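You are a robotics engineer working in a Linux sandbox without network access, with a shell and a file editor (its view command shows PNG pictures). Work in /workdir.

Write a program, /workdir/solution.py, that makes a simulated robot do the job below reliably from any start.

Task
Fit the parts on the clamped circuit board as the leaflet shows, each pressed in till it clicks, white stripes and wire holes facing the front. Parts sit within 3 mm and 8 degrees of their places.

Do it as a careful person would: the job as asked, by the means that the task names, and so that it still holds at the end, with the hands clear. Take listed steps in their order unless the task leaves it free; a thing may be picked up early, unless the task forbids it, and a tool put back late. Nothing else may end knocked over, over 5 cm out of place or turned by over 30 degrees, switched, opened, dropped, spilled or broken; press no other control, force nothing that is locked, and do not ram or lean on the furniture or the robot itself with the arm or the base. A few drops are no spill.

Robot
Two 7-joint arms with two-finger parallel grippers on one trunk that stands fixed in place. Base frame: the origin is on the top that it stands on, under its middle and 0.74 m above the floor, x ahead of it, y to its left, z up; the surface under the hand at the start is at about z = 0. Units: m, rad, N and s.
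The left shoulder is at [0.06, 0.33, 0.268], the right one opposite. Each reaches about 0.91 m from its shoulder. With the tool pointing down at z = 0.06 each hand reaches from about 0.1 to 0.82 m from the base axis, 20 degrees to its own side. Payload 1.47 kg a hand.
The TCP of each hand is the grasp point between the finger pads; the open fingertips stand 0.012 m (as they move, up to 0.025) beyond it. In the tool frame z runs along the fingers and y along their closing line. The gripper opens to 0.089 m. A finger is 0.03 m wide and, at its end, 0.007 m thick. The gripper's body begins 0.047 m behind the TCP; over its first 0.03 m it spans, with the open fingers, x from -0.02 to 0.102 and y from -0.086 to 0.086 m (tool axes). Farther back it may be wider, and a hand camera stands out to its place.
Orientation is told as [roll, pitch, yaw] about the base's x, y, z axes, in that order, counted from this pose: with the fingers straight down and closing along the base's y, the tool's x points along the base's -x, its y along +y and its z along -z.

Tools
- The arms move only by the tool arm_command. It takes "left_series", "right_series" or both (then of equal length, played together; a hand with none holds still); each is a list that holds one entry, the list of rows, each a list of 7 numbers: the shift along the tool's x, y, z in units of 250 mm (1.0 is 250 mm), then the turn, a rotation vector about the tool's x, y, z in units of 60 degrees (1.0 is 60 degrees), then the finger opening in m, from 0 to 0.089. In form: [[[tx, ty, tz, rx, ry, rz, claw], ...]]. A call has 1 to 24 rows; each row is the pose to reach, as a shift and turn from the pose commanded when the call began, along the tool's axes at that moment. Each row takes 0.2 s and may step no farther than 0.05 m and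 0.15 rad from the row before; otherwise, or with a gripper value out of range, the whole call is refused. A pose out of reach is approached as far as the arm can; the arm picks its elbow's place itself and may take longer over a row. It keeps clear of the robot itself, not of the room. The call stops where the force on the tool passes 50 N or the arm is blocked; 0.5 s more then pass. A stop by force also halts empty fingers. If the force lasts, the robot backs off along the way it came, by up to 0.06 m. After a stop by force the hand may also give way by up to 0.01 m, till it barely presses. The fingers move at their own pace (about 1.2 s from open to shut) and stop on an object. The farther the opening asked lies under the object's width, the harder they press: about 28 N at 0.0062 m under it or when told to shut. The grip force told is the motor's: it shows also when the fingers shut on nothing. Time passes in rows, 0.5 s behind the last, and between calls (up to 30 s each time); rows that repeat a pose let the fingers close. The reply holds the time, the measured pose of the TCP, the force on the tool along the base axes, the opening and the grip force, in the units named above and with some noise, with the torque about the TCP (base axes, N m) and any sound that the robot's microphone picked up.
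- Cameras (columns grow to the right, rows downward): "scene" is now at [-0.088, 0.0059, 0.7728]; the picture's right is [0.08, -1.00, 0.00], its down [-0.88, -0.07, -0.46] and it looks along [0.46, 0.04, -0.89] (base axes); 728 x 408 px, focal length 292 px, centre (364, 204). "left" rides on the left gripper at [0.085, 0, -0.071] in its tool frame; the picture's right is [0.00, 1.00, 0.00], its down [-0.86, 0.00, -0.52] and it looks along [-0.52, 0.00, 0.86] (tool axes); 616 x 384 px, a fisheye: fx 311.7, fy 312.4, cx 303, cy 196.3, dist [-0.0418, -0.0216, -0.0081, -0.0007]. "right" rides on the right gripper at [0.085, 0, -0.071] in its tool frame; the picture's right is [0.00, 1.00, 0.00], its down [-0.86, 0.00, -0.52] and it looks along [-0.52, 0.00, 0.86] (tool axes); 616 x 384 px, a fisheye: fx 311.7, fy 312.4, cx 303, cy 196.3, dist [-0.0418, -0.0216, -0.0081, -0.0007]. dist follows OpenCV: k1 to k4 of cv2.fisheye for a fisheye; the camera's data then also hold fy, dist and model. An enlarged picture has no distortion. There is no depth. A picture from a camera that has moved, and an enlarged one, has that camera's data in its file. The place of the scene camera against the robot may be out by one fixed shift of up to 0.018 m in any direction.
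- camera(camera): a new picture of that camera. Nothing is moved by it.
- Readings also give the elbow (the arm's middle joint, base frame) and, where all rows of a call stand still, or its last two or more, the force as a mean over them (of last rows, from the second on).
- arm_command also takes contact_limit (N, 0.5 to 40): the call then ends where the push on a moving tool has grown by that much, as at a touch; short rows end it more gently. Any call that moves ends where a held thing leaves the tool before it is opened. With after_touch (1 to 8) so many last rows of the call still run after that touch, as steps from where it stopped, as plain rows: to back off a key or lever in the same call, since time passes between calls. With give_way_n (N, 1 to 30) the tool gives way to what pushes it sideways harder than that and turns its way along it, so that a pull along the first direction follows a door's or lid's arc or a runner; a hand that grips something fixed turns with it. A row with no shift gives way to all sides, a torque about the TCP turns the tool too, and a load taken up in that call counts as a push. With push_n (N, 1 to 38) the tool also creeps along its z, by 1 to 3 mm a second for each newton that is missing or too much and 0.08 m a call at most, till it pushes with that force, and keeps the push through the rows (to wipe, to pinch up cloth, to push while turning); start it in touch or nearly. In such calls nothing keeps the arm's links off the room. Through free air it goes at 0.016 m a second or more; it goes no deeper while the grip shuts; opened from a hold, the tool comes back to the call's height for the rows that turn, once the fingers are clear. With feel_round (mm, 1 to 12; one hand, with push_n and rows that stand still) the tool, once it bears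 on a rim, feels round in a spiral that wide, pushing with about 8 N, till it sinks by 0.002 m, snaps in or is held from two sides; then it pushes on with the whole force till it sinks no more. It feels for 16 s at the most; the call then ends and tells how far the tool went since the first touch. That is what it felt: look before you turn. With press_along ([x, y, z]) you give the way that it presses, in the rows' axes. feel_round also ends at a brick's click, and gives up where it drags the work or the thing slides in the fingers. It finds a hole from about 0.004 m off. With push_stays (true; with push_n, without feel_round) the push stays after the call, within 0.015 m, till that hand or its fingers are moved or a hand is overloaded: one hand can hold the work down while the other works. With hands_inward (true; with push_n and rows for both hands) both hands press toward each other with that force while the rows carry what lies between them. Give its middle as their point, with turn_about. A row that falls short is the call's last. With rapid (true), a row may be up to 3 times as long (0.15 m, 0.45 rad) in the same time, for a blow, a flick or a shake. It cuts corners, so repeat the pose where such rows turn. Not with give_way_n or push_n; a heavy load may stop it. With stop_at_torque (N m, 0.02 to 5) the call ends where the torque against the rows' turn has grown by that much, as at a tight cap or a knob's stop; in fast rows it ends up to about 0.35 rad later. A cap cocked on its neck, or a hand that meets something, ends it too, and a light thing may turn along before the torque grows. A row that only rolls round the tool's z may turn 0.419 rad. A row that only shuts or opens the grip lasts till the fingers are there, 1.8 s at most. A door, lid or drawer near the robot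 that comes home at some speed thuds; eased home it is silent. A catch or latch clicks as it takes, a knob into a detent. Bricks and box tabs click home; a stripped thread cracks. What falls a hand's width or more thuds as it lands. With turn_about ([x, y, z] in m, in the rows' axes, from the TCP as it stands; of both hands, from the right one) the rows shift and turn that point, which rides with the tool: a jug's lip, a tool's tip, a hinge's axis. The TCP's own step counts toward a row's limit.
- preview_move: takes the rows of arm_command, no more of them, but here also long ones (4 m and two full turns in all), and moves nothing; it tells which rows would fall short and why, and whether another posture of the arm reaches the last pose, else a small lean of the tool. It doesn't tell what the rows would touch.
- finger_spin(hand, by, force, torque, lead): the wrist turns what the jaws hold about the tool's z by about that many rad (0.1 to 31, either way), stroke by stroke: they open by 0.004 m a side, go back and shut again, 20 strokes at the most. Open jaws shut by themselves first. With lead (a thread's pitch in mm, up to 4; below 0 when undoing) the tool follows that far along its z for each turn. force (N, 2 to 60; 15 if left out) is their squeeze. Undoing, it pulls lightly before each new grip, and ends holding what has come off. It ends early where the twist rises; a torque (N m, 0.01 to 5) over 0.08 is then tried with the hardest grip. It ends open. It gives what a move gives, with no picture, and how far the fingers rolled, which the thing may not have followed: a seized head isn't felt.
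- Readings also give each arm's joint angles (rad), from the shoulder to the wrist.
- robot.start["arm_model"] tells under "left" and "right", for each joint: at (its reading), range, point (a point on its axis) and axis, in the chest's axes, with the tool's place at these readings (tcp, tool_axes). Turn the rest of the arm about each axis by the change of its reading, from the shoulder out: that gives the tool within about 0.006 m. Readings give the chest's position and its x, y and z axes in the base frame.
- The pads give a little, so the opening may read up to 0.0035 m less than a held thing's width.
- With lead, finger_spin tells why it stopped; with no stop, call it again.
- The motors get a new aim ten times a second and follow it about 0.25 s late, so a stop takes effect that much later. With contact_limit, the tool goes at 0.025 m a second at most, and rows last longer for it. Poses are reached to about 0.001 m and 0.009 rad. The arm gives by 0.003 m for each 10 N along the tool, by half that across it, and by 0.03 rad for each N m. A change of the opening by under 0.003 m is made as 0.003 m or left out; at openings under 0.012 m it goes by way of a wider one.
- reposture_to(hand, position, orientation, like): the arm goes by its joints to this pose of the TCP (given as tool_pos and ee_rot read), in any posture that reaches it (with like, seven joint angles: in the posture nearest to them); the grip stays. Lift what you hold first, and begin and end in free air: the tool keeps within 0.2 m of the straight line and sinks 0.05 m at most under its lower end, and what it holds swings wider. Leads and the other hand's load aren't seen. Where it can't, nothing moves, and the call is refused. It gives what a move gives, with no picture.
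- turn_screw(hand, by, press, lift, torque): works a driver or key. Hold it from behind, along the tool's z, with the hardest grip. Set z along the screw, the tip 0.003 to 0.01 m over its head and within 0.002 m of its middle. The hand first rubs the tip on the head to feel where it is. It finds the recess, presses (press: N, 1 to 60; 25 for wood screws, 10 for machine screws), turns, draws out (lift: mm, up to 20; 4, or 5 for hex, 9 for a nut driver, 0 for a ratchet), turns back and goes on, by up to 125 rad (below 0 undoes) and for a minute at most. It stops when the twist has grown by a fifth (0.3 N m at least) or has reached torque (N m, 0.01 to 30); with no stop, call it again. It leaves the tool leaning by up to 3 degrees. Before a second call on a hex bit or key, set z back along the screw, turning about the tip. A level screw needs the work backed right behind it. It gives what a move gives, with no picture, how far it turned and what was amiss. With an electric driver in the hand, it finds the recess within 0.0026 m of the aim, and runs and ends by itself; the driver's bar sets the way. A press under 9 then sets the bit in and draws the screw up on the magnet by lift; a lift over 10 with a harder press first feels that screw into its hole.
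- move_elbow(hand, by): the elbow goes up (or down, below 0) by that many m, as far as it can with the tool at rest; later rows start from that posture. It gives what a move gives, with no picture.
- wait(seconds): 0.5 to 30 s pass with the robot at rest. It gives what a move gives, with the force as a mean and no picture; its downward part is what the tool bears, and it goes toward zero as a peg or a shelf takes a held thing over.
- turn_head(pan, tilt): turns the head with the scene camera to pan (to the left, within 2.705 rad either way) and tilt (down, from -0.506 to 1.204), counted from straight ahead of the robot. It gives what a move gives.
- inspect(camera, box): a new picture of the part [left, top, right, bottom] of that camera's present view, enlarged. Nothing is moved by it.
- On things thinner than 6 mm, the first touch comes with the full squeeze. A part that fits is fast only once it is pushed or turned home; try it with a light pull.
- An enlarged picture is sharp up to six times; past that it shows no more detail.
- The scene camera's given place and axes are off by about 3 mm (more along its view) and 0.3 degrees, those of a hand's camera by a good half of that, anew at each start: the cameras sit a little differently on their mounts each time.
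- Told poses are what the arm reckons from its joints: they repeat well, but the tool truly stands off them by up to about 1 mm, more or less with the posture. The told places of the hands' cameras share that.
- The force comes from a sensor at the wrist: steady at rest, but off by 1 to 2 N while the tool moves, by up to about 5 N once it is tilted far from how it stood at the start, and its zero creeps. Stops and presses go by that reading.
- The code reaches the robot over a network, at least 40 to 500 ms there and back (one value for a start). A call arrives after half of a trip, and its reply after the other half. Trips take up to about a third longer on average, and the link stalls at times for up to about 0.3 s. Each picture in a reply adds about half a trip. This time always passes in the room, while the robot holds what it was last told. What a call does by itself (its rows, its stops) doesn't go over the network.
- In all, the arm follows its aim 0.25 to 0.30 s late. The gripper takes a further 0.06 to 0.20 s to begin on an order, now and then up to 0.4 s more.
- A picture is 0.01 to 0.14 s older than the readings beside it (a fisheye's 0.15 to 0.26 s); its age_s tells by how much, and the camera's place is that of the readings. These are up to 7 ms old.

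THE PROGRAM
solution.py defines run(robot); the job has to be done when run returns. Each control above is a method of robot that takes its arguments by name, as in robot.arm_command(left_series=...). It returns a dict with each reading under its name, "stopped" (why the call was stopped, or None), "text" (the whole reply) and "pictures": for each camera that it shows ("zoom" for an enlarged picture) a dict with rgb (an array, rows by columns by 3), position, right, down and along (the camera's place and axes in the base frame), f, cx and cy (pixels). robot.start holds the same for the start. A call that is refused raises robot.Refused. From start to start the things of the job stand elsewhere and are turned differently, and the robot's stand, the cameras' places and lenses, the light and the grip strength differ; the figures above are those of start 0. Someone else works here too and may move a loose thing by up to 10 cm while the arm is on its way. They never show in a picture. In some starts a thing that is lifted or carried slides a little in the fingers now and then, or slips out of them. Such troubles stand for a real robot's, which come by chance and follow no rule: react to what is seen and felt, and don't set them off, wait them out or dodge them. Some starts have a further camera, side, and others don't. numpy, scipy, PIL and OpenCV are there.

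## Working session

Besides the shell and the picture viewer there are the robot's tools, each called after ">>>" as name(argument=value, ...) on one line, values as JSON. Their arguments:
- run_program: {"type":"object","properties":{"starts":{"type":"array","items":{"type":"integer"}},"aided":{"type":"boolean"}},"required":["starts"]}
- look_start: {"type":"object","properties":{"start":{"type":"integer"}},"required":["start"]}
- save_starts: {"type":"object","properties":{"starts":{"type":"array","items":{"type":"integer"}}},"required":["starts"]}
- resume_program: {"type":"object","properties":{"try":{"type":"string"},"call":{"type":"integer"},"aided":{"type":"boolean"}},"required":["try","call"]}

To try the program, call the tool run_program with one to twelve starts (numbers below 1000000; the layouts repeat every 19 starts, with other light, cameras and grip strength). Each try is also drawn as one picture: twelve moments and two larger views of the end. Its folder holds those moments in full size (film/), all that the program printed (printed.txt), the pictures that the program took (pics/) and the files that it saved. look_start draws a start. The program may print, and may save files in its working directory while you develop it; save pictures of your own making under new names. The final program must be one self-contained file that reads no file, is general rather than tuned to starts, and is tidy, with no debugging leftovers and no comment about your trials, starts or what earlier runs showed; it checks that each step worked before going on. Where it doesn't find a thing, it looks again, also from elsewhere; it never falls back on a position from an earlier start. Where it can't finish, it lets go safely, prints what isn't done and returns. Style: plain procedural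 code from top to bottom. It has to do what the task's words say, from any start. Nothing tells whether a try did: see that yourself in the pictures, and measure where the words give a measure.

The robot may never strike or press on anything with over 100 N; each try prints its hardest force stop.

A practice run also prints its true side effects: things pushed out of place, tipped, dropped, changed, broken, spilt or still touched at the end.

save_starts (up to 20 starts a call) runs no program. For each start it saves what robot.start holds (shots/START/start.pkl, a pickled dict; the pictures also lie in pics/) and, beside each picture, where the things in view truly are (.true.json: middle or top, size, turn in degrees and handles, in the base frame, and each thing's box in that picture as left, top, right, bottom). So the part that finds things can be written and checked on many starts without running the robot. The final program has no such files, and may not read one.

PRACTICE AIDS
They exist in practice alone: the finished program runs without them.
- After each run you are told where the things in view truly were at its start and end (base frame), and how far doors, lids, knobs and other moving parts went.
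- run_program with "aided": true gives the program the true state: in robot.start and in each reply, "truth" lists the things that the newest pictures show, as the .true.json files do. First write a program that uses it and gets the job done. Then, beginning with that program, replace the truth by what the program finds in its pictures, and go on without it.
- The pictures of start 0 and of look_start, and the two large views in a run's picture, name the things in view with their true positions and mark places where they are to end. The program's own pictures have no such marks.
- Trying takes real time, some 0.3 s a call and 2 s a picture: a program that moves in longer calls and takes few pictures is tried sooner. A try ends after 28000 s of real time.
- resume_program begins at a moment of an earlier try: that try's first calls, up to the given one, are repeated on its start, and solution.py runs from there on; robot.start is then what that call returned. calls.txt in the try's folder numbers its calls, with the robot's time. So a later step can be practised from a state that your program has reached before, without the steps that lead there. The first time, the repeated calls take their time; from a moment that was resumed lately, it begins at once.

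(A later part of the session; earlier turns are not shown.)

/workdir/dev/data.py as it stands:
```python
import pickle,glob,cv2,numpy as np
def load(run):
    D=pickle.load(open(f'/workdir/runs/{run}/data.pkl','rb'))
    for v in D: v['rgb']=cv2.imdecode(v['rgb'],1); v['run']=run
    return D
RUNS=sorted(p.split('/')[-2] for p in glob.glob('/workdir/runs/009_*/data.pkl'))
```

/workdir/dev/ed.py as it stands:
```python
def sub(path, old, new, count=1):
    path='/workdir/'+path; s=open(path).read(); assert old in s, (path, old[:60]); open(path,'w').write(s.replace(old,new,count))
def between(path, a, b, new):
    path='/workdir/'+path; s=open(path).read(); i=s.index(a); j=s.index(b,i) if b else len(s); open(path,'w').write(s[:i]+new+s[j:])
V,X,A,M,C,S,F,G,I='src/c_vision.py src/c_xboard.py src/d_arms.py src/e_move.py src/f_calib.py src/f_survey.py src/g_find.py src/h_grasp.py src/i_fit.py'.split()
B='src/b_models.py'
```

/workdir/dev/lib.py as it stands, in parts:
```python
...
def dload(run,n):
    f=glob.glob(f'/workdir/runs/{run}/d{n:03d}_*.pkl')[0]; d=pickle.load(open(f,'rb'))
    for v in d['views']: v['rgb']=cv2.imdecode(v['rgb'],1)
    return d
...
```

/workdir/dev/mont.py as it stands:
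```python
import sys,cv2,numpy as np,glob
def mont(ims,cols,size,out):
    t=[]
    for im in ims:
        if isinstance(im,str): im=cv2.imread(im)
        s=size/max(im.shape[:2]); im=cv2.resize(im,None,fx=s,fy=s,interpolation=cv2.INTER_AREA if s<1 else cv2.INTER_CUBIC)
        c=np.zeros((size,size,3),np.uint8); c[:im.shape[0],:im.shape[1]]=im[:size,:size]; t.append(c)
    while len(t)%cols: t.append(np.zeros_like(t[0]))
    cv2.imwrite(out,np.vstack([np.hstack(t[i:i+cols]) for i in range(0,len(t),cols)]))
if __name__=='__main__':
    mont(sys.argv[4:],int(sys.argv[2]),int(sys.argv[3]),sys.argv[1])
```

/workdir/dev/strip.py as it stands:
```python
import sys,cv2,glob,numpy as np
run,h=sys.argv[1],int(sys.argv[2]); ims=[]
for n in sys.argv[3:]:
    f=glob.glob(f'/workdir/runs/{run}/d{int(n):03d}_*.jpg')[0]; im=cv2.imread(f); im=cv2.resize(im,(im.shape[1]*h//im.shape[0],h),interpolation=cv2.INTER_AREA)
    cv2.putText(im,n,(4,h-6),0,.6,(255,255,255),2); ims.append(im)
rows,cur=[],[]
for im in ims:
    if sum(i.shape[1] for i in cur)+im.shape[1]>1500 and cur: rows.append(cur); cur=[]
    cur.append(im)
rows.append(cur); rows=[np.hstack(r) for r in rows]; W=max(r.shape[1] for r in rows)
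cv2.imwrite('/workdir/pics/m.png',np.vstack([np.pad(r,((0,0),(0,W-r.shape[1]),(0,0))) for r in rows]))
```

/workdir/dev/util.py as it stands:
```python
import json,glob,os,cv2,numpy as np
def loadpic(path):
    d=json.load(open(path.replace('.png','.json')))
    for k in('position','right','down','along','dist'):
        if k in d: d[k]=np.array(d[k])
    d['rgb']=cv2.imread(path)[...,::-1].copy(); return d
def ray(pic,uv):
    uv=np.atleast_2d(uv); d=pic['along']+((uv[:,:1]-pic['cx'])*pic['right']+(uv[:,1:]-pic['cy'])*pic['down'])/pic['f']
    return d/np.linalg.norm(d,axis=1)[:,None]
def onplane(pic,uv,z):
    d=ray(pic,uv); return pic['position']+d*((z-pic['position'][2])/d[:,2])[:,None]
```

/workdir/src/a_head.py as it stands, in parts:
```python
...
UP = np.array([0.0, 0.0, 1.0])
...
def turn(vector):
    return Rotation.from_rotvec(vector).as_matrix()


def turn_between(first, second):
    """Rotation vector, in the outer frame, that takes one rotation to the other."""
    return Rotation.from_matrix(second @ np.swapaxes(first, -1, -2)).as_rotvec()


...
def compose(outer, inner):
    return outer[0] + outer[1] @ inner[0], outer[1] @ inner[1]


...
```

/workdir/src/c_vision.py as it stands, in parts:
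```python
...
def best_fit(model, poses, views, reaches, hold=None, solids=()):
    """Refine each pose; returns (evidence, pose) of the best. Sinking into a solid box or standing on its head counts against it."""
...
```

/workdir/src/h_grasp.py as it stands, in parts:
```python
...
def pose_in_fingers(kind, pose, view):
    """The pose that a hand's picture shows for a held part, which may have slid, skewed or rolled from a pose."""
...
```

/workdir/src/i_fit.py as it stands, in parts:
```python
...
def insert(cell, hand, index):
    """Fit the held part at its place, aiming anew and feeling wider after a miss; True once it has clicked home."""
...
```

View /workdir/pics/m.png

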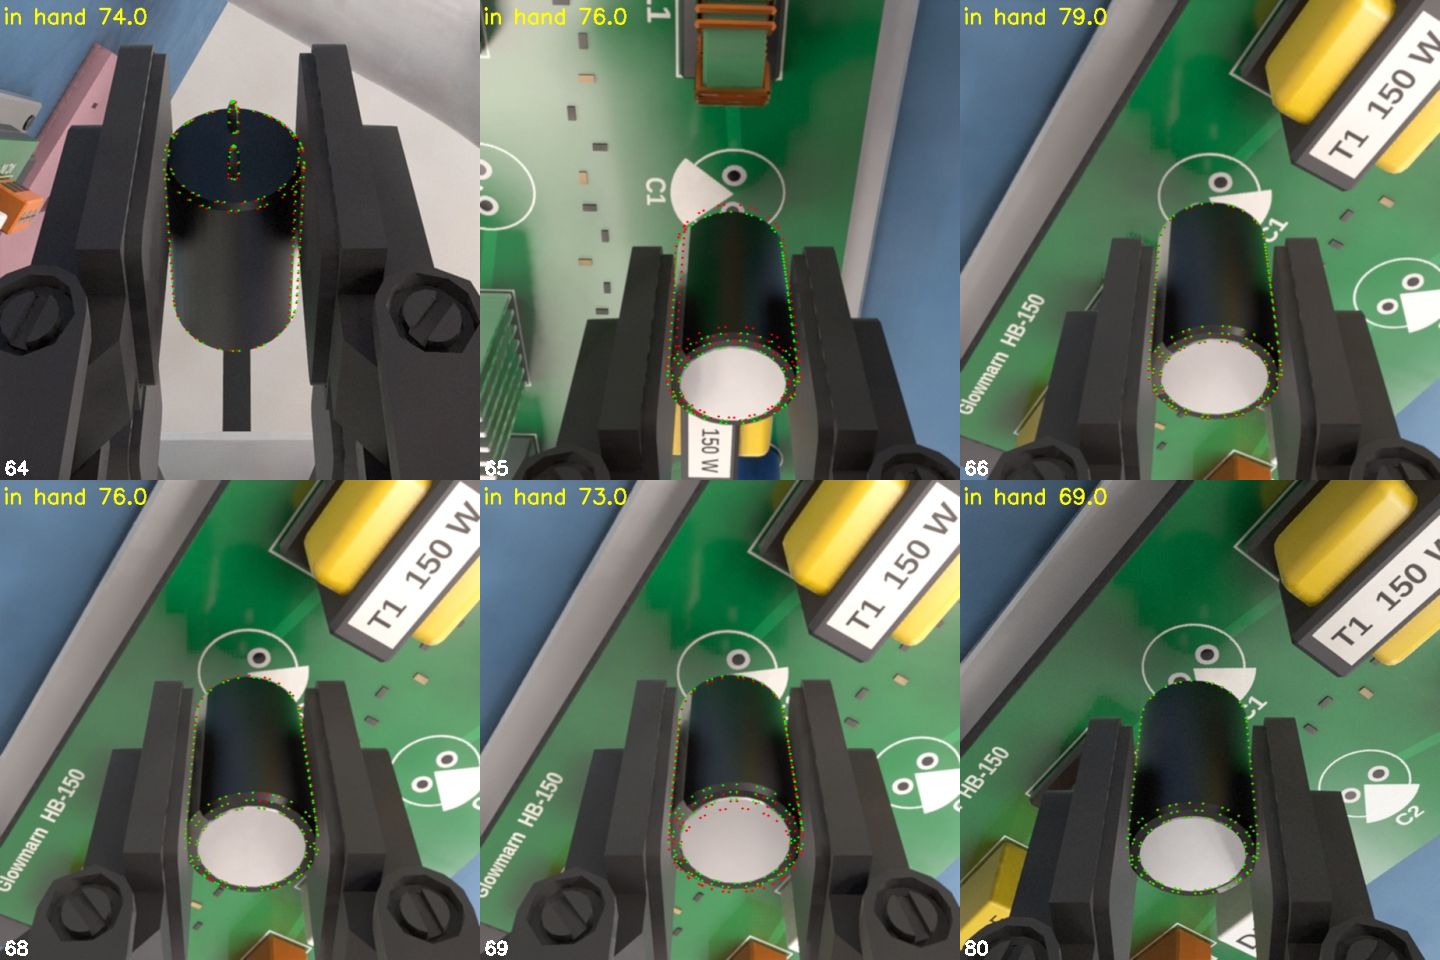

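```bash
cd /workdir && cat > dev/rolls.py <<'E'
import glob,re,sys
for f in sorted(glob.glob('/workdir/runs/0[23]*/log.txt')):
    L=open(f).read().split('\n'); kind=None
    for i,l in enumerate(L):
        m=re.match(r'\d+ ===== (\d+) (\w+ \w+)',l)
        if m: kind=m.group(2)
        m=re.match(r'(\d+) in hand (d\d+) (\w+) (\S+) \[(.*?)\] \[(.*?)\]',l)
        if m and kind and 'capacitor' in kind and 'film' not in kind:
            a=[float(x) for x in m.group(6).split()]
            if max(map(abs,a))>20:
                nxt=L[i+1].split()[1] if len(L[i+1].split())>1 else ''
                rest=[]
                for k in L[i+1:]:
                    if '=====' in k: rest.append('NEXT'); break
                    w=k.split()
                    if len(w)>1 and w[1]=='hop': rest.append('h'+w[2])
                    if len(w)>1 and w[1] in('put','LOST'): rest.append(w[1]); break
                print(f.split('/')[-2],kind[:4],m.group(2),nxt,a,[x.split(' ',1)[1] for x in L[i-3:i]],rest)
E
python dev/rolls.py | cut -c1-200; cat src/c_vision.py
```

```text
031_start38 bulk d071 taking [145.7, -0.5, 30.8] ['refused left [ 0.754 -0.902 -1.14   2.794 -0.862  1.271 -2.786] [0.435 0.24  0.001 2.482 1.173 1.352 1.598]', 'slipped 48 51', 'rolled 48 65'] []
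031_start38 bulk d072 aim [36.3, -0.4, 174.9] ['grip right bulk capacitor 0.0221 0.0216 28.0', 'slipped 38 63', 'rolled 63 84'] []
033_start44 outp d041 standing [-7.1, 1.2, -147.8] ['slipped 23 26', 'skewed 23 32', 'rolled 23 34'] ['put']
033_start44 bulk d076 standing [-32.1, 0.5, -146.9] ['slipped 56 60', 'skewed 56 65', 'rolled 56 69'] []
033_start46 outp d033 standing [-11.4, -22.1, 58.7] ['slipped -8 27', 'skewed 27 37', 'rolled 27 40'] ['NEXT']
033_start56 outp d043 slipped [2.8, 1.6, 58.7] ['slipped 21 22', 'skewed 21 28', 'rolled 21 32'] ['put']
033_start56 outp d044 aim [9.0, -0.3, 148.8] ['slipped 34 34', 'skewed 34 33', 'rolled 34 45'] ['put']
035_start46 bulk d047 aim [-0.6, 2.1, -31.0] ['slipped -8 69', 'skewed 69 83', 'rolled 69 87'] ['h0', 'h0', 'h0', 'put']
038_start64 bulk d072 aim [-0.0, -22.7, -0.0] ['slipped -20 -6', 'skewed -6 3', 'rolled -6 0'] ['put']
038_start64 bulk d074 aim [-0.8, 14.1, 30.1] ['slipped -9 5', 'skewed 5 10', 'rolled 5 17'] ['put']
038_start64 bulk d075 aim [-10.6, -1.1, -119.5] ['slipped 2 12', 'skewed 12 16', 'rolled 12 22'] ['put']
038_start64 bulk d076 aim [9.4, 0.2, 119.6] ['slipped -11 -1', 'skewed -1 0', 'rolled -1 13'] ['put']
039_start100 bulk d065 aim [-1.7, 0.1, -150.0] ['slipped 57 64', 'skewed 64 74', 'rolled 64 76'] ['h0', 'h2', 'h0', 'h3', 'h0', 'h4', 'put']
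039_start98 bulk d061 aim [0.8, 0.7, 90.0] ['slipped 66 71', 'skewed 66 68', 'rolled 66 78'] ['h0', 'h2', 'h0', 'h3', 'h0', 'h4', 'put']


# ---------------------------------------------------------------- fitting shapes to pictures

def project(view, points):
    local = (np.asarray(points) - view["at"]) @ view["axes"]
    return view["centre"] + view["f"] * local[..., :2] / local[..., 2:]


def in_picture(view, pixels, margin=3):
    return ((pixels > margin) & (pixels < np.array(view["rgb"].shape[1::-1]) - margin)).all(-1)


def on_plane(view, pixels, height):
    """Where the rays through pixels meet a level plane."""
    slopes = (np.asarray(pixels, float) - view["centre"]) / view["f"]
    rays = np.concatenate([slopes, np.ones_like(slopes[..., :1])], -1) @ view["axes"].T
    return view["at"] + rays * (height - view["at"][2]) / np.minimum(rays[..., 2:], -1e-3)


def sample(image, pixels):
    """Interpolated values of an image at a two-dimensional array of pixel places."""
    return cv2.remap(image, pixels.astype(np.float32), None, cv2.INTER_LINEAR, borderMode=cv2.BORDER_REPLICATE)


def shades(view, blur):
    """The picture on a logarithmic scale, blurred by so many pixels."""
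    key = "shades", round(blur, 1)
    if key not in view:
        view[key] = cv2.GaussianBlur(np.log(view["rgb"].astype(np.float32) + 20), (0, 0), key[1])
    return view[key]


def find_edges(view, pose, edges, reach):
    """For edge samples: their places, the planes they move across, the offsets (m) to the
    picture's edges within a reach, and the strengths (0 to 1) of those."""
    points, along = place(pose, edges[0]), edges[1] @ pose[1].T
    across = unit(np.cross(along, points - view["at"]))
    pixels = project(view, points)
    normal = project(view, points + across * MM) - pixels
    per_mm = np.linalg.norm(normal, axis=1)
    normal /= per_mm[:, None]
    blur = max(0.8, round(reach / MM * np.median(per_mm) / 5))
    count = int(np.ceil(1.5 * reach / MM * np.median(per_mm) / blur)) + 2
    steps = np.arange(-count, count + 1) * blur
    line = pixels[:, None] + steps[:, None] * normal[:, None]
    aside = 1.5 * blur * normal[:, None, ::-1] * (1, -1)
    image = shades(view, blur)
    one, other = sample(image, line + aside), sample(image, line - aside)
    rise = np.linalg.norm((one + other)[:, 2:] - (one + other)[:, :-2], axis=2) / 2
    skew = np.linalg.norm(one - other, axis=2)[:, 1:-1] / 1.5
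    clean = np.maximum(rise - 1.5 * skew, 0)
    strength = clean ** 2 / (clean ** 2 + (0.09 + 0.25 * rise) ** 2)
    before, peak, after = rise[:, :-2], rise[:, 1:-1], rise[:, 2:]
    offset = steps[2:-2] + blur * 0.5 * (after - before) / np.maximum(2 * peak - before - after, 1e-6)
    offset = offset / per_mm[:, None] * MM
    merit = strength[:, 1:-1] * ((peak > before) & (peak >= after)) * np.exp(-(offset / reach) ** 2)
    best = np.arange(len(points)), merit.argmax(1)
    return points, across, np.where(merit[best] > 0, offset[best], 0), merit[best] * in_picture(view, pixels)


def refine(model, pose, views, reaches, hold=None):
    """Move a pose till the model's edges lie on those in the views.

    hold is a 6 x 6 stiffness (shift, then turn about the model's middle) that ties it to where it began.
    """
    start = pose
    for reach in reaches:
        sights = [visible_edges(model, place(invert(pose), view["at"])) for view in views]
        for _ in range(3):
            middle = place(pose, model["middle"])
            normal, pull = np.diag([0.02] * 3 + [2e-5] * 3), np.zeros(6)
            for view, edges in zip(views, sights):
                points, across, offset, strength = find_edges(view, pose, edges, reach * MM)
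                rows = np.hstack([across, np.cross(points - middle, across)])
                weighted = rows.T * strength * edges[2]
                normal, pull = normal + weighted @ rows, pull + weighted @ offset
            if hold is not None:
                back = np.concatenate([place(start, model["middle"]) - middle, turn_between(pose[1], start[1])])
                normal, pull = normal + hold, pull + hold @ back
            step = np.linalg.solve(normal, pull)
            pose = middle + step[:3] + turn(step[3:]) @ (pose[0] - middle), turn(step[3:]) @ pose[1]
    return pose


# ---------------------------------------------------------------- colours

def tones(rgb):
    """Blueness, greenness and brightness of each pixel, on a logarithmic scale."""
    red, green, blue = np.moveaxis(np.log(rgb.astype(np.float32) + 12), -1, 0)
    return np.stack([blue - red, green - (red + blue) / 2, (red + green + blue) / 3], -1)


def mat_tone(rgb, known=None):
    """The tone of the blue mat in a picture: the cluster nearest to a known tone, else the bluest one."""
    values = tones(cv2.resize(rgb, None, fx=0.125, fy=0.125, interpolation=cv2.INTER_AREA)).reshape(-1, 3)
    if known is None:
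        values = values[values[:, 1] < 0.25]
        known = np.median(values[values[:, 0] > np.percentile(values[:, 0], 75)], 0)
    for _ in range(2):
        near = np.hypot(values[:, 0] - known[0], 1.5 * (values[:, 1] - known[1])) < 0.12
        if near.mean() > 0.1:
            known = np.median(values[near], 0)
    return known


def ramp(values, zero, one):
    return np.clip((values - zero) / (one - zero), 0, 1)


def colours(view):
    """How much (0 to 1) each pixel looks like each colour, judged against the mat's tone."""
    blue, green, light = np.moveaxis(tones(view["rgb"]) - view["mat"].astype(np.float32), -1, 0)
    warm, lemon = ramp(blue, -0.75, -0.95), ramp(green + 0.21 + 0.22 * blue, -0.04, 0.04)
    plain = (1 - warm) * ramp(blue, -0.12, -0.3) * ramp(green, -0.16, -0.1) * ramp(green, 0.14, 0.06)
    return {"orange": warm * (1 - lemon), "yellow": warm * lemon, "plain": plain, "light": light,
            "blue": ramp(blue, 0.05, 0.25) * ramp(green, -0.03, -0.09),
            "green": (1 - warm) * ramp(green, 0.08, 0.2),
            "red": warm * ramp(green, -0.3, -0.6), "brown": warm * ramp(green, -0.15, -0.05),
            "pink": ramp(green, -0.1, -0.15) * ramp(blue, -0.4, -0.5) * ramp(blue, -1.0, -0.88),
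            "rosy": ramp(green, -0.07, -0.13) * ramp(blue, -0.1, -0.25) * ramp(blue, -1.5, -1.2),
            "mat": ramp(np.abs(blue), 0.25, 0.12) * ramp(np.abs(green), 0.1, 0.05)}


def paint_evidence(view):
    """For each of the PAINTS, the evidence per mm2 that each pixel gives for it."""
    seen = colours(view)
    plain, light = seen["plain"], seen["light"]
    dark = ramp(light, -0.4, -0.8)
    ink = ramp(cv2.dilate(light, np.ones((7, 7), np.uint8)) - light, 0.1, 0.4)
    match = {"orange": seen["orange"], "yellow": seen["yellow"], "blue": seen["blue"],
             "coil": np.maximum(seen["orange"] + 0.5 * seen["green"], 0.7 * dark),
             "core": np.maximum(seen["green"] + 0.5 * seen["orange"], 0.7 * dark),
             "black": np.maximum(0.9 * plain * ramp(light, 0.35, -0.1), 0.75 * dark),
             "grey": 0.9 * plain * ramp(light, 0.9, 0.5) * (1 - 0.3 * dark),
             "white": 0.95 * plain * (0.5 + 0.5 * ramp(light, -0.5, 0.5)),
             "metal": np.maximum(0.85 * plain * ramp(light, -0.5, 0.1), 0.3)}
    layers = {paint: 0.11 * (value - 0.65) for paint, value in match.items()}
    layers.update(pin=0.5 * (plain * ramp(light, -0.6, 0) - 0.4), hole=0.15 * (2 * plain * ramp(light, 0, -0.5) - 1),
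                  ink=ink - 0.25, blank=-0.8 * ink, any=0 * ink)
    return np.array([layers[paint] for paint in PAINTS])


# ---------------------------------------------------------------- searching for a part's pose

PITCH, SPAN, WINDOW, SLANTS = 1.25, 22, 11, 8


def spread_axes(count, rolls):
    """Directions spread evenly over the sphere, and the rotations that look along them."""
    height, around = np.linspace(-1, 1, 2 * count + 1)[1::2], np.arange(count) * np.pi * (3 - 5 ** 0.5)
    directions = np.stack([np.sqrt(1 - height ** 2) * np.cos(around), np.sqrt(1 - height ** 2) * np.sin(around), height], 1)
    return directions, np.array([turn(UP * roll) @ axes_from(UP, direction).T for direction in directions
                                 for roll in np.arange(rolls) * 2 * np.pi / rolls])


DIRECTIONS, ATTITUDES = spread_axes(200, 28)


def add_sights(model):
    """Store for each of the DIRECTIONS a fixed number of the samples that are seen from there."""
    sights = []
    for direction in DIRECTIONS:
        eye = model["middle"] + 0.19 * direction
        sight = []
        for samples, count in ((visible_edges(model, eye), 80), (visible_faces(model, eye), 40)):
            total = np.cumsum(samples[2])
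            chosen = np.searchsorted(total, (np.arange(count) + 0.5) / count * total[-1])
            sight += [samples[0][chosen] - model["middle"], samples[1][chosen], total[-1] / count]
        sights.append(sight)
    model["sights"] = [np.array(column) for column in zip(*sights)]
    return model


def crop(view, point, pitch, half):
    """The view that a camera in the same place would have, aimed at a point, at so many mm a pixel."""
    axes = axes_from(view["axes"][:, 0], point - view["at"])
    focal = np.linalg.norm(point - view["at"]) / MM / pitch
    x, y = np.meshgrid(np.arange(-half, half + 1), np.arange(-half, half + 1))
    pixels = project(view, view["at"] + np.stack([x, y, focal + 0 * x], -1) @ axes.T)
    source = cv2.GaussianBlur(view["rgb"], (0, 0), max(0.3, 0.4 * view["f"] / focal))
    return {"rgb": sample(source, pixels), "inside": in_picture(view, pixels), "at": view["at"], "axes": axes,
            "f": focal, "centre": np.array([half, half]), "mat": view["mat"]}


def evidence_table(view, point):
    """For each kind of sample and each place round a point, its evidence at all shifts of the search window."""
    half = SPAN + WINDOW
    fine, coarse = crop(view, point, PITCH / 3, 3 * half + 1), crop(view, point, PITCH, half)
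    slope_y, slope_x = np.gradient(shades(fine, 0.8), axis=(0, 1))
    layers = []
    for angle in np.arange(SLANTS) * np.pi / SLANTS:
        rise = 2 * np.linalg.norm(np.cos(angle) * slope_y - np.sin(angle) * slope_x, axis=2)
        skew = 2 * np.linalg.norm(np.cos(angle) * slope_x + np.sin(angle) * slope_y, axis=2)
        clean = np.maximum(rise - 1.5 * skew, 0)
        strength = cv2.GaussianBlur((clean ** 2 / (clean ** 2 + (0.09 + 0.25 * rise) ** 2)).astype(np.float32), (0, 0), 0.7)
        layers.append(cv2.GaussianBlur(cv2.dilate(strength, np.ones((3, 3), np.uint8)), (0, 0), 1.2)[1::3, 1::3])
    layers = np.array(layers)
    paints = [cv2.blur(layer, (3, 3))[1::3, 1::3] for layer in paint_evidence(fine)]
    layers = np.concatenate([layers - 0.7 * layers.mean(0) - 0.12, paints]) * coarse["inside"]
    windows = np.lib.stride_tricks.sliding_window_view(layers.astype(np.float32), (2 * WINDOW + 1,) * 2, (1, 2))
    return coarse, windows.reshape(-1, (2 * WINDOW + 1) ** 2)


def shift_scores(model, attitudes, point, view, table):
    """The evidence for each attitude of a model at each shift of the search window."""
    nearest = ((unit(view["at"] - point) @ attitudes) @ DIRECTIONS.T).argmax(1)
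    spots, along, length, patches, paints, area = (column[nearest] for column in model["sights"])
    pixels = project(view, point + np.concatenate([spots, patches], 1) @ attitudes.transpose(0, 2, 1))
    along = along @ attitudes.transpose(0, 2, 1) @ view["axes"]
    slants = np.round(np.arctan2(along[..., 1], along[..., 0]) / np.pi * SLANTS).astype(int) % SLANTS
    x, y = np.moveaxis(np.clip(np.round(pixels - WINDOW).astype(int), 0, 2 * SPAN), -1, 0)
    rows = (np.hstack([slants, SLANTS + paints]) * (2 * SPAN + 1) + y) * (2 * SPAN + 1) + x
    weights = np.hstack([length[:, None] + 0 * slants, area[:, None] + 0 * paints]).astype(np.float32)
    firsts = np.arange(len(rows) + 1) * rows.shape[1]
    return csr_matrix((weights.ravel(), rows.ravel(), firsts), (len(rows), len(table))) @ table


def rough_poses(model, point, tables, solids, count):
    """The likeliest distinct poses of a model that rests on or against the solid boxes, near a point."""
    maps = [np.vstack([shift_scores(model, some, point, *table) for some in np.split(ATTITUDES, 8)]) for table in tables]
    likely = np.argsort(-sum(scores.max(1) for scores in maps))[:500]
    attitudes, steps = ATTITUDES[likely], np.arange(-WINDOW, WINDOW + 1) * PITCH
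    spots = point + np.array(list(itertools.product(steps, steps, np.arange(-7, 21, 1.5)))) * MM
    spots = spots[box_distance(spots, solids) > 0.002]
    if len(spots) < 500:
        return []
    shifts = [np.round(project(view, spots) - SPAN).astype(int) for view, _ in tables]
    seen = np.all([((shift >= 0) & (shift <= 2 * WINDOW)).all(1) for shift in shifts], 0)
    scores = sum(scores[likely][:, shift[seen] @ (1, 2 * WINDOW + 1)] for scores, shift in zip(maps, shifts))
    spots = spots[seen]
    lowest = ((model["corners"] - model["middle"]) @ attitudes[:, 2].T).min(0)
    gap = np.add(lowest[:, None] / MM, spots[:, 2] / MM, dtype=np.float32)
    floor = float(point[2] / MM - 12)
    scores -= 0.4 * np.maximum(gap - floor, 0) + np.float32(1e3) * ((gap < -4) | (gap > floor + 30))
    where, best = scores.argmax(1), scores.max(1)
    poses = []
    for _ in range(count):
        k = best.argmax()
        poses.append((spots[where[k]] - attitudes[k] @ model["middle"], attitudes[k]))
        best[(attitudes * attitudes[k]).sum((1, 2)) > 1 + 2 * np.cos(0.45)] -= 1e3
    return poses


def evidence(model, pose, views):
    """How well a pose explains the edges and the colours, as a mean over the views."""
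    total = 0.0
    for view in views:
        eye = place(invert(pose), view["at"])
        edges = visible_edges(model, eye)
        points, _, _, strength = find_edges(view, pose, edges, 0.45 * MM)
        weight = edges[2] * in_picture(view, project(view, points))
        points, paints, areas = visible_faces(model, eye)
        if "paints" not in view:
            view["paints"] = crop(view, place(pose, model["middle"]), 0.4, 150)
            view["paints"]["layers"] = paint_evidence(view["paints"]) * view["paints"]["inside"]
        x, y = np.clip(np.round(project(view["paints"], place(pose, points))).astype(int), 0, 300).T
        total += (strength - 0.25) @ weight + view["paints"]["layers"][paints, y, x] @ areas
    return total / len(views)


def look_alikes(model, pose):
    """The poses in which a part has nearly the same outline."""
    middle = UP * model["top"] / 2
    if model["round"]:
        turns = [turn([flip, 0, 0]) @ turn(UP * roll) for flip in (0, np.pi) for roll in np.arange(10) * np.pi / 5]
    else:
        turns = [turn([0, tip, 0]) @ turn(UP * roll) for tip in np.arange(4) * np.pi / 2 for roll in (0, np.pi)]
    return [compose(pose, (middle - rotation @ middle, rotation)) for rotation in turns]


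def best_fit(model, poses, views, reaches, hold=None, solids=()):
    """Refine each pose; returns (evidence, pose) of the best. Sinking into a solid box or standing on its head counts against it."""
    fits = []
    for pose in poses:
        pose = refine(model, pose, views, reaches, hold)
        depths = -box_distance(place(pose, np.vstack([model["middle"], model["corners"]])), solids) / MM
        doubt = 6 * max(0, depths.max() - 3.5) + 200 * (depths[0] > 0) + 6 * (pose[1][2, 2] < -0.9)
        fits.append((evidence(model, pose, views) - doubt, pose))
    return max(fits, key=lambda fit: fit[0], default=(-np.inf, None))


def locate(kinds, views, point, solids):
    """The likeliest of some kinds of part near a point, as (evidence, pose, kind).

    A fit that is nearly as good when slid lengthwise rests on the edges of some longer thing, and doesn't count.
    """
    for view in views:
        view.pop("paints", None)
    tables = [evidence_table(view, point) for view in views]
    fits = {kind: best_fit(MODELS[kind], rough_poses(MODELS[kind], point, tables, solids, 10), views, (2, 1.2, 0.6), None, solids)
            for kind in kinds}
    debug("fits", {k: round(max(v[0], -99)) for k, v in fits.items()})
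    kind = max(fits, key=lambda name: fits[name][0])
    if fits[kind][0] > 0:
        score, pose = best_fit(MODELS[kind], look_alikes(MODELS[kind], fits[kind][1]), views, (1.2, 0.6, 0.4), None, solids)
        lengthwise = 0.003 * unit(pose[1][:, 2] * (1, 1, 0))
        if all(evidence(MODELS[kind], shifted(pose, side * lengthwise), views) < 0.7 * score for side in (1, -1)):
            return score, pose, kind
    return -np.inf, None, None


MODELS = {kind: add_sights(build_model(*shape)) for kind, shape in SHAPES.items()}
```

```bash
cd /workdir && cat dev/lib.py; cat dev/dbg.py | head -80
```

```text
import sys,time,pickle,glob
sys.path.insert(0,'/workdir/dev')
for _f in sorted(glob.glob('/workdir/src/[a-y]*.py')): exec(compile(open(_f).read(),_f,'exec'))
from data import *
from mont import mont
np.set_printoptions(precision=3,suppress=True,linewidth=200)
def debug(*a,**k): pass
def kind_of(t): return t['name'].replace('power ','')
def overlay(v,model,pose,crop=None,zoom=1,text=None,col=(0,255,0)):
    im=np.clip((v['rgb'][...,::-1]/255.)**0.8*255,0,255).astype(np.uint8)
    im=cv2.resize(im,None,fx=zoom,fy=zoom,interpolation=cv2.INTER_CUBIC)
    p,d,w=visible_edges(model,place(invert(pose),v['at']))
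    for q in project(v,place(pose,p)): cv2.circle(im,tuple((((q+.5)*zoom-.5)*16).astype(int).tolist()),16,col,-1,cv2.LINE_AA,4)
    if crop:
        c=project(v,place(pose,model['middle']))*zoom; h=int(crop*MM*v['f']/np.linalg.norm(pose[0]-v['at'])*zoom)
        im=cv2.getRectSubPix(im,(2*h,2*h),(float(round(c[0])),float(round(c[1]))))
    if text: cv2.putText(im,text,(4,int(im.shape[0]*.09)),0,im.shape[0]/400,(0,255,255),max(1,im.shape[0]//200))
    return im
def groups(runs=None):
    G={}
    for r in runs or RUNS:
        for v in load(r):
            if v['tag']=='part': G.setdefault((r,v['truth']['name'],tuple(v['truth']['centre'])),[]).append(v)
    return list(G.values())
from util import loadpic
def picview(path):
    p=loadpic(path); v=as_view({'mount':{'x':np.zeros(3)}},'x',p); v['path']=path; return v
def dload(run,n):
    f=glob.glob(f'/workdir/runs/{run}/d{n:03d}_*.pkl')[0]; d=pickle.load(open(f,'rb'))
    for v in d['views']: v['rgb']=cv2.imdecode(v['rgb'],1)
    return d
def C(run,n):
    cell = pickle.load(open(f'/workdir/runs/{run}/cell{n}.pkl', 'rb')); cell["failed"] = {hand: [] for hand in HANDS}; cell['shyness']=0; cell.setdefault('blocks',cell['low'][5:]); return cell


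import os, time
np.set_printoptions(precision=3, suppress=True, linewidth=250)
_N = [0]
def _ov(v, model, pose, text, start=None):
    im = np.clip((v['rgb'][..., ::-1] / 255.) ** 0.8 * 255, 0, 255).astype(np.uint8)
    for ps, col in ((start, (0, 0, 255)), (pose, (0, 255, 0))):
        if ps is None: continue
        p, d, w = visible_edges(model, place(invert(ps), v['at']))
        for q in project(v, place(ps, p))[::2]: cv2.circle(im, tuple((q * 16).astype(int).tolist()), 14, col, -1, cv2.LINE_AA, 4)
    cv2.putText(im, text, (4, 30), 0, 0.9, (0, 255, 255), 2)
    return im
def _save(tag, ims, views, **k):
    _N[0] += 1
    cv2.imwrite(f'd{_N[0]:03d}_{tag}.jpg', np.hstack(ims))
    import pickle
    pickle.dump(dict(k, views=[{a: (cv2.imencode('.png', b)[1] if a == 'rgb' else b) for a, b in v.items() if isinstance(a, str) and a not in ('paints', 'colours')} for v in views]), open(f'd{_N[0]:03d}_{tag}.pkl', 'wb'))
    return f'd{_N[0]:03d}'
def debug(tag, *a):
    if tag == 'swing' and not a[-1]: return
    if tag == 'map':
        odd, wt, spots = a; _N[0] += 1
        im = (np.dstack([odd, odd, np.maximum(odd, (wt < 1e-3) * .4)]).clip(0, 1) * 255).astype(np.uint8)
        cv2.imwrite(f'd{_N[0]:03d}_map.jpg', np.ascontiguousarray(im.transpose(1, 0, 2)[::-1, ::-1]))
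        a = [f'd{_N[0]:03d}'] + [f"\n    {s['point'][:2]} {s['strength']:.2f} {np.array(s['looks']).round(2)}" for s in spots]
    elif tag == '=====':
        import pickle
        index, cell = a
        pickle.dump({k: v for k, v in cell.items() if k != 'robot'}, open(f'cell{index}.pkl', 'wb'))
        a = [index, PLACES[index][0], 't', cell['reading']['time_s'], 'wall', round(time.time() - cell['robot'].t0)]
        if index >= STOP_AT: raise _Abort('stop at part')
    elif tag == 'examine':
        wanted, middle, (score, pose, kind), views = a
        n = _save('examine', [_ov(v, MODELS[kind or wanted], pose, f'{kind} {score:.0f}') for v in views], views, wanted=wanted, point=middle, kind=kind, pose=pose) if views else 'NOVIEW'
        a = [n, wanted, middle, '->', kind, round(max(score, -99))] + ([place(pose, MODELS[kind]['middle']), 'tilt', round(np.degrees(np.arccos(pose[1][2, 2])))] if kind else [])
    elif tag in ('last look', 'in hand', 'standing'):
        model, start, pose, score, v = a; kind = [k for k in MODELS if MODELS[k] is model][0]
        n = _save(tag.replace(' ', ''), [_ov(v, model, pose, f'{tag} {np.round(score)}', start)], [v], kind=kind, start=start, pose=pose)
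        R = v['tool'][1] if tag == 'in hand' else np.eye(3)
        a = [n, v['camera'], np.round(score), ((place(pose, model['middle']) - place(start, model['middle'])) @ R / MM).round(1), np.degrees(turn_between(start[1], pose[1]) @ R).round(1)]
    with open('log.txt', 'a') as f: print(_CALL[0], tag, *a, file=f)
```

```bash
cd /workdir && python dev/strip.py 039_start98 480 59 60 61 62 63 64; awk '$1>=731' runs/039_start98/log.txt | grep -v step | grep -E "in hand|rolled|aim|examine" | cut -c1-160 | head -30
```

```text
738 examine d055 bulk capacitor [ 0.12  -0.071  0.012] -> bulk capacitor 89 [ 0.119 -0.071  0.01 ] tilt 91
784 examine d058 bulk capacitor [ 0.141 -0.017  0.012] -> bulk capacitor 110 [ 0.142 -0.016  0.011] tilt 90
799 rolled 78 70
799 in hand d060 right 78.0 [0.2 0.1 0.8] [2.2 0.1 0. ]
812 rolled 66 78
812 in hand d061 left 78.0 [-1.8  0.1  1.4] [ 0.8  0.7 90. ]
812 aim 2 [0.57  0.474 0.   ]
817 rolled 87 83
817 in hand d062 left 87.0 [-0.4 -0.   0.3] [-0.  0. -0.]
817 aim 1 [ 0.727 -0.131 -0.   ]
840 rolled 86 86
840 in hand d063 left 86.0 [ 0.1 -0.1  1. ] [ 0.1  1.2 -0. ]
840 aim 1 [ 0.671  0.261 -0.   ]
870 rolled 76 73
870 in hand d064 left 76.0 [-1.2 -0.1 -7.3] [-0.  -1.2 -0. ]
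874 rolled 88 84
874 in hand d065 left 88.0 [-0.2  0.  -0.1] [-0.  -0.3 -0. ]
874 aim 2 [ 0.249 -0.238  0.   ]
904 rolled 71 70
904 in hand d066 left 71.0 [-2.5  0.  -8.4] [-0.  -1.7 -0. ]
921 examine d067 bulk capacitor [0.34  0.38  0.012] -> bulk capacitor 109 [0.351 0.379 0.011] tilt 90
935 rolled 66 62
935 in hand d069 left 66.0 [-0.3 -0.1  0.3] [-0.5  0.   0.1]
947 rolled 73 77
947 in hand d070 right 73.0 [-0.6  0.   0.9] [0.1 0.7 0. ]
947 aim 1 [ 0.39  0.28 -0.  ]
```

View /workdir/pics/m.png

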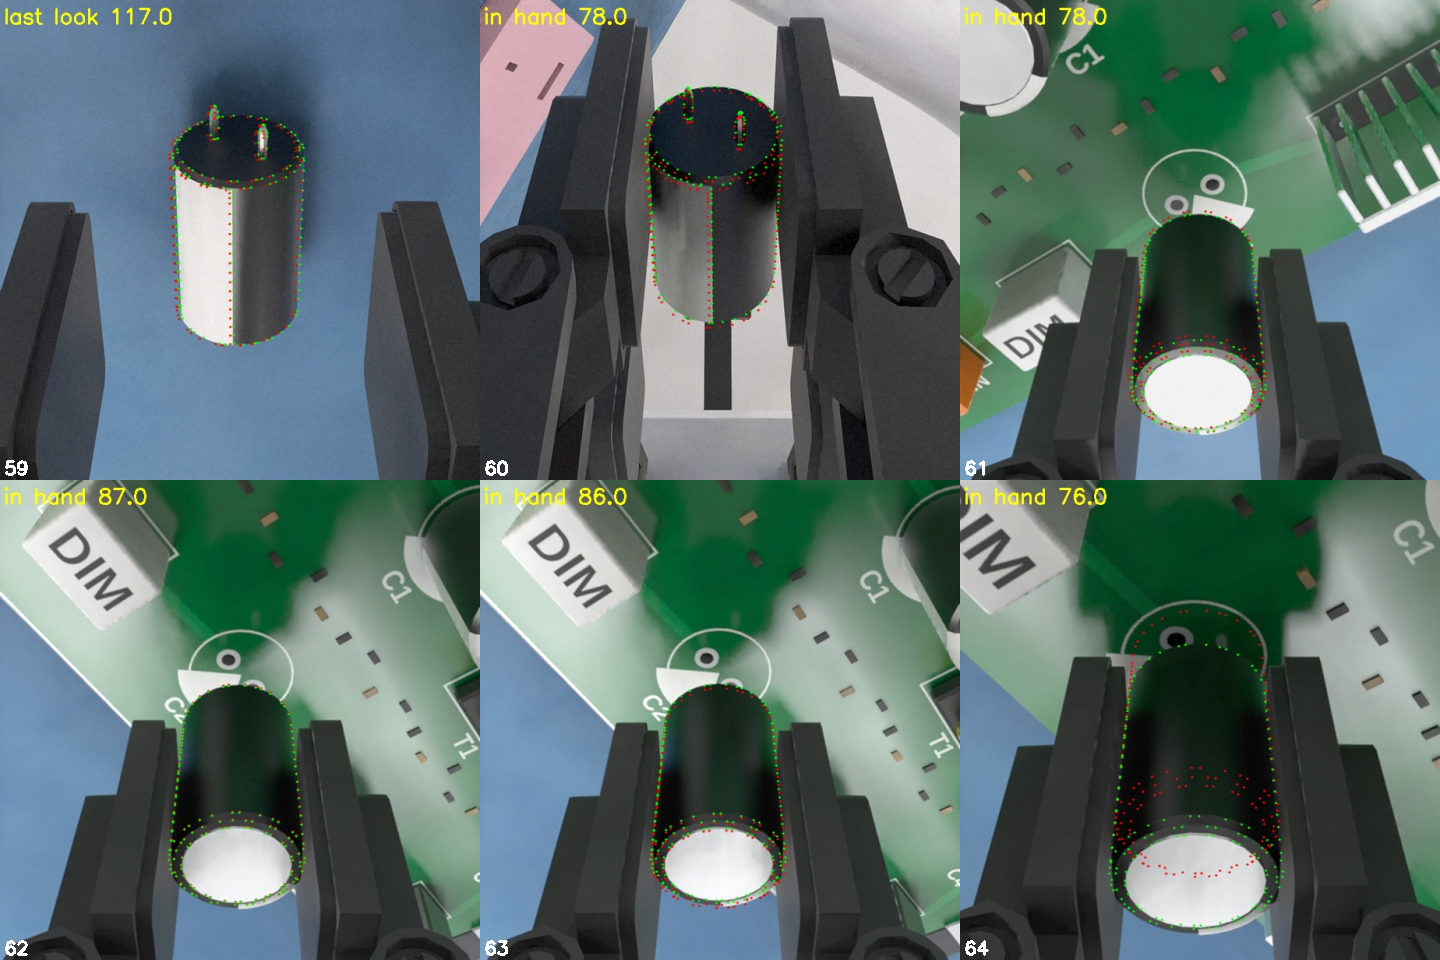

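```bash
cd /workdir && export OMP_NUM_THREADS=1 OPENBLAS_NUM_THREADS=1 && python - <<'E'
import sys; sys.path.insert(0,'dev')
from ed import *
between(G,'    if by_top or model["round"]:\n        rolls','    debug("in hand"','''    if by_top or model["round"]:
        others = [np.pi] if by_top else np.arange(1, 12) * np.pi / 6
        same, rolled = (best_fit(model, [compose(fitted, (np.zeros(3), turn(UP * roll))) for roll in rolls], [view], (1, 0.5), hold)
                        for rolls in ([0], others))
        debug("rolled", round(same[0]), round(rolled[0]))
        only_lettering_differs = kind == "film capacitor"
        if rolled[0] > max(score, same[0]) + (0 if only_lettering_differs else 10):
            score, fitted = rolled
''')
E
sed -n '/^def pose_in_fingers/,/^def look_in_hand/p' src/h_grasp.py
cd dev && cat > t4.py <<'E'
from lib import *
import os
log=[]
def debug(tag,*a):
    if tag in('rolled','slipped','skewed'): log.append((tag[:2],)+a)
for run in sorted(glob.glob('/workdir/runs/039*'))+sorted(glob.glob('/workdir/runs/038*')):
    r=os.path.basename(run); out=[]
    for f in sorted(glob.glob(run+'/d*_inhand.pkl')):
        n=int(os.path.basename(f)[1:4]); d=dload(r,n); v=d['views'][0]; log.clear()
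        if 'capacitor' not in d['kind']: continue
        p=pose_in_fingers(d['kind'],d['start'],v)
        ro=[l for l in log if l[0]=='ro']
        if ro:
            top=abs(v['tool'][1][:,2]@p[1][:,2])>.7
            ang=np.degrees(np.linalg.norm(turn_between(d['start'][1],p[1])))
            out.append(f"{n}{d['kind'][0]}{'T' if top else 'F'}{ro[0][2]-ro[0][1]:+d}"+(f"!{ang:.0f}" if ang>20 else ''))
    print(r,' '.join(out),flush=True)
E
timeout 560 python t4.py
```

```text
def pose_in_fingers(kind, pose, view):
    """The pose that a hand's picture shows for a held part, which may have slid, skewed or rolled from a pose."""
    model, axes = MODELS[kind], view["tool"][1]
    middle, by_top = place(pose, model["middle"]), abs(axes[:, 2] @ pose[1][:, 2]) > 0.7
    shift = (0.6, 10, 0.6) if by_top else (1.5, 10, 1.5)
    hold = stiffness(axes, shift, (3 if model["round"] and not by_top else 300, 3, 300))
    score, fitted = best_fit(model, [pose], [view], (1.5, 0.8, 0.5), hold)
    slips = [compose((middle + axes @ (x, 0, z), turn(angle * axes[:, 1])), shifted(pose, -middle))
             for x, z, angle in itertools.product((-0.003, 0, 0.003), np.arange(-9, 7, 3) * MM, (-0.25, 0, 0.25))]
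    slipped = best_fit(model, slips, [view], (2, 1, 0.5), hold)
    debug("slipped", round(score), round(slipped[0]))
    if slipped[0] > score + 6:
        score, fitted = slipped
    skews = [compose((middle, turn(angle * axes[:, axis])), shifted(fitted, -middle)) for axis in (0, 2) for angle in (-0.15, 0.15)]
    skewed = best_fit(model, skews, [view], (2, 1, 0.5), stiffness(axes, shift, (3, 3, 3)))
    debug("skewed", round(score), round(skewed[0]))
    if skewed[0] > score + 15:
        score, fitted = skewed
    if by_top or model["round"]:
        others = [np.pi] if by_top else np.arange(1, 12) * np.pi / 6
        same, rolled = (best_fit(model, [compose(fitted, (np.zeros(3), turn(UP * roll))) for roll in rolls], [view], (1, 0.5), hold)
                        for rolls in ([0], others))
        debug("rolled", round(same[0]), round(rolled[0]))
        only_lettering_differs = kind == "film capacitor"
        if rolled[0] > max(score, same[0]) + (0 if only_lettering_differs else 10):
            score, fitted = rolled
    debug("in hand", model, pose, fitted, score, view)
    return fitted


def look_in_hand(cell, hand, also=None):
039_start100 
039_start95 
039_start96 
039_start97 
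039_start98 
039_start99 
038_start58 
038_start60 
038_start61 
038_start62 
038_start63 
038_start64 
038_start66 
038_start67 
038_start69 
038_start70 
038_start73 
038_start75 
```

```bash
cd /workdir && ls runs/039_start100 | head -20; cat dev/guard.py; cat build.sh
```

```text
calls.txt
cell0.pkl
cell1.pkl
cell10.pkl
cell2.pkl
cell3.pkl
cell4.pkl
cell5.pkl
cell6.pkl
cell7.pkl
cell8.pkl
cell9.pkl
d001_map.jpg
d002_examine.jpg
d002_examine.pkl
d003_lastlook.jpg
d003_lastlook.pkl
d004_examine.jpg
d004_examine.pkl
d005_lastlook.jpg


class _Abort(BaseException):
    pass
class _Proxy:
    def __init__(self, robot, limit):
        self.r, self.start, self.Refused, self.n, self.t0, self.limit = robot, robot.start, robot.Refused, 0, time.time(), limit
    def __getattr__(self, name):
        def call(**k):
            if time.time() - self.t0 > self.limit: raise _Abort('wall time')
            self.n += 1; _CALL[0] = self.n
            try: r = getattr(self.r, name)(**k)
            except self.Refused as e:
                with open('trace.txt', 'a') as f: print(self.n, name, 'REFUSED', e, file=f)
                raise
            hands = [h for h in HANDS if k.get('hand') == h or h + '_series' in k] or HANDS
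            s = f"{self.n} w{time.time() - self.t0:.0f} t{r.get('time_s')} {name} "
            for a, b in k.items():
                if a.endswith('_series'): s += f"{a[0]}{len(b[0])}x{(np.array(b[0][-1]) * ([250] * 3 + [60] * 3 + [1000])).round(1).tolist()} "
                elif a not in ('position', 'orientation', 'like', 'box', 'hand'): s += f'{a}={b} '
            for h in hands:
                if h + '_tool_pos' in r:
                    s += f"| {h[0]} p{(np.array(r[h + '_tool_pos']) * 1000).round(1).tolist()} F{r[h + '_contact_force']} w{r[h + '_width'] * 1000:.1f} g{r[h + '_grasp_force']} "
            if r.get('stopped'): s += 'STOP ' + r['stopped'][:110]
            if r.get('heard'): s += f" HEARD {r['heard']}"
            with open('trace.txt', 'a') as f: print(s, file=f)
            return r
        return call
_CALL = [0]
_run = run
def run(robot):
    try:
        if RESUME and robot.start['time_s'] > 1:
            import pickle
            cell = pickle.load(open(RESUME, 'rb')); cell['robot'] = _Proxy(robot, WALL_LIMIT); cell.setdefault('blocks', cell['low'][5:]); note(cell, robot.start); print(fit_parts(cell))
        else: _run(_Proxy(robot, WALL_LIMIT))
    except _Abort as e: print('ABORTED', e)
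#!/bin/bash
# build.sh final | build.sh WALL_LIMIT [STOP_AT [RESUME.pkl]]
cd /workdir
if [ "$1" = final ]; then cat src/*.py | grep -v '^\s*debug(' > solution.py
else { cat src/*.py dev/dbg.py dev/guard.py; echo "WALL_LIMIT, STOP_AT, RESUME = ${1:-1800}, ${2:-99}, '$3'"; } > solution.py; fi
python -c "import solution" && python -m pyflakes solution.py 2>/dev/null; wc -l solution.py
```

```bash
cd /workdir/dev && export OMP_NUM_THREADS=1 OPENBLAS_NUM_THREADS=1 && sed -i 's/^for run in sorted/import lib; lib.debug=debug\nfor run in sorted/' t4.py && timeout 570 python t4.py
```

```text
039_start100 39fT-3 40fT-3 43oF-1 44oT+5 47oF-8 48oT-7 64bF-11 65bT+1 66bT-17 67bT-14 68bT-15 69bT-14 70bT-17 78bF-8 79bT-13 80bT-9 88bF-12 89bT-5
039_start95 27fT+4!180 34fT+4!180 35fT-3 43oF-4 44oT-6 45oT-6 48oF-2 49oT-4 50oT-5 73bF-7 74bT-11 75bT-11 85bF-13 86bT-56 87bT-58
039_start96 22fT+2!180 23fT-2 28oF-8 29oT-4 32oF-8 33oT-23 48bF-2 52bF-11 53bT-8 58bF-24 59bT-21
039_start97 20fT-4 21fT-4 26oF-3 27oT-5 28oT-5 31oF-7 32oT-7 48bF-12 49bT-9 52bF-7 53bT-12
039_start98 24fT+4!180 25fT-3 30oF-3 31oT-6 32oT-6 37oF-15 38oT-3 53bF-8 54bT-8 60bF-10 61bT-7 62bT-20 63bT-20 64bT-26 65bT-21 66bT-25 69bF-5 70bT-14
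039_start99 20fT-2 21fT-3 26oF-9 27oT-5 28oT-5 31oF-3 32oT-6 51bF-7 52bT-8 55bF-8 56bT-11
038_start58 30fT+4!180 31fT-3 36oF-6 37oT-3 38oT-3 41oF-10 42oT-23 43oT-23 87bF-7
038_start60 19fT-4 20fT-3 25oF-2 26oT-5 27oT-6 34oF-16 35oT-4 36oT-6 54bF-6 55bT-9 56bT-9 59bF-10 60bT-41 61bT-40
038_start61 29fT-5 30fT-4 39oF-6 40oT-5 41oT-4 49oF-4 50oT-3
038_start62 45fT-4 50oF-4 51oT-5 52oT-6 55oF-6 56oT-9 96bF-11 97bT-11
038_start63 25fT+3!180 26fT-2 31oF-6 32oT-3 39oF-8 40oT-2 62bF-1 63bT-9 64bT-9 72bF-10 73bT-12 74bT-11
038_start64 20fT+4!180 21fT-4 24oF-5 25oT-11 28oF-9 29oT-2 68bF-3 69bT-8 72bT-6!23 73bT-3 74bT-9 75bT-18 76bT-18 77bT-2 78bT-16 79bT-15 80bT-14 85bF-18 86bT-17
038_start66 19fT+1!180 20fT-4 25oF-2 26oT-6 29oF-2 30oT-7 57bF-5 58bT-16 59bT-15 62bF-5 63bT-14 64bT-14
038_start67 19fT-3 20fT-4 23oF-4 24oT-10 34oF-1 35oT-31 66bF-4 70bF+3 71bT-20 72bT-19 76bF+2 77bT-19 78bT-18
038_start69 29fT-3 30fT-4 33oF-4 34oT-7 37oF-6 38oT-5 57bF-9 58bT-8 61bF-6 62bT-11 63bT-8
038_start70 17fT-4 20oF-1 21oT-5 22oT-7 29oF-7 30oT-4 49bF-4 50bT-6 51bT-8 54bF-4 55bT-13 56bT-10 57bT-12 67bF-26 68bT-24
038_start73 21fT+4!180 22fT-3 23fT-3 28oF-3 29oT-9 34oF-3 35oT-5 36oT-4 80bF-12 81bT-7 82bT-6 85bF-14 86bT-11
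038_start75 20fT-3 21fT-2 24oF-8 25oT-9 26oT-7 29oF-8 30oT-6 60bF-4 61bT-9 62bT-9 65bF-15 66bT-9 67bT-9
```

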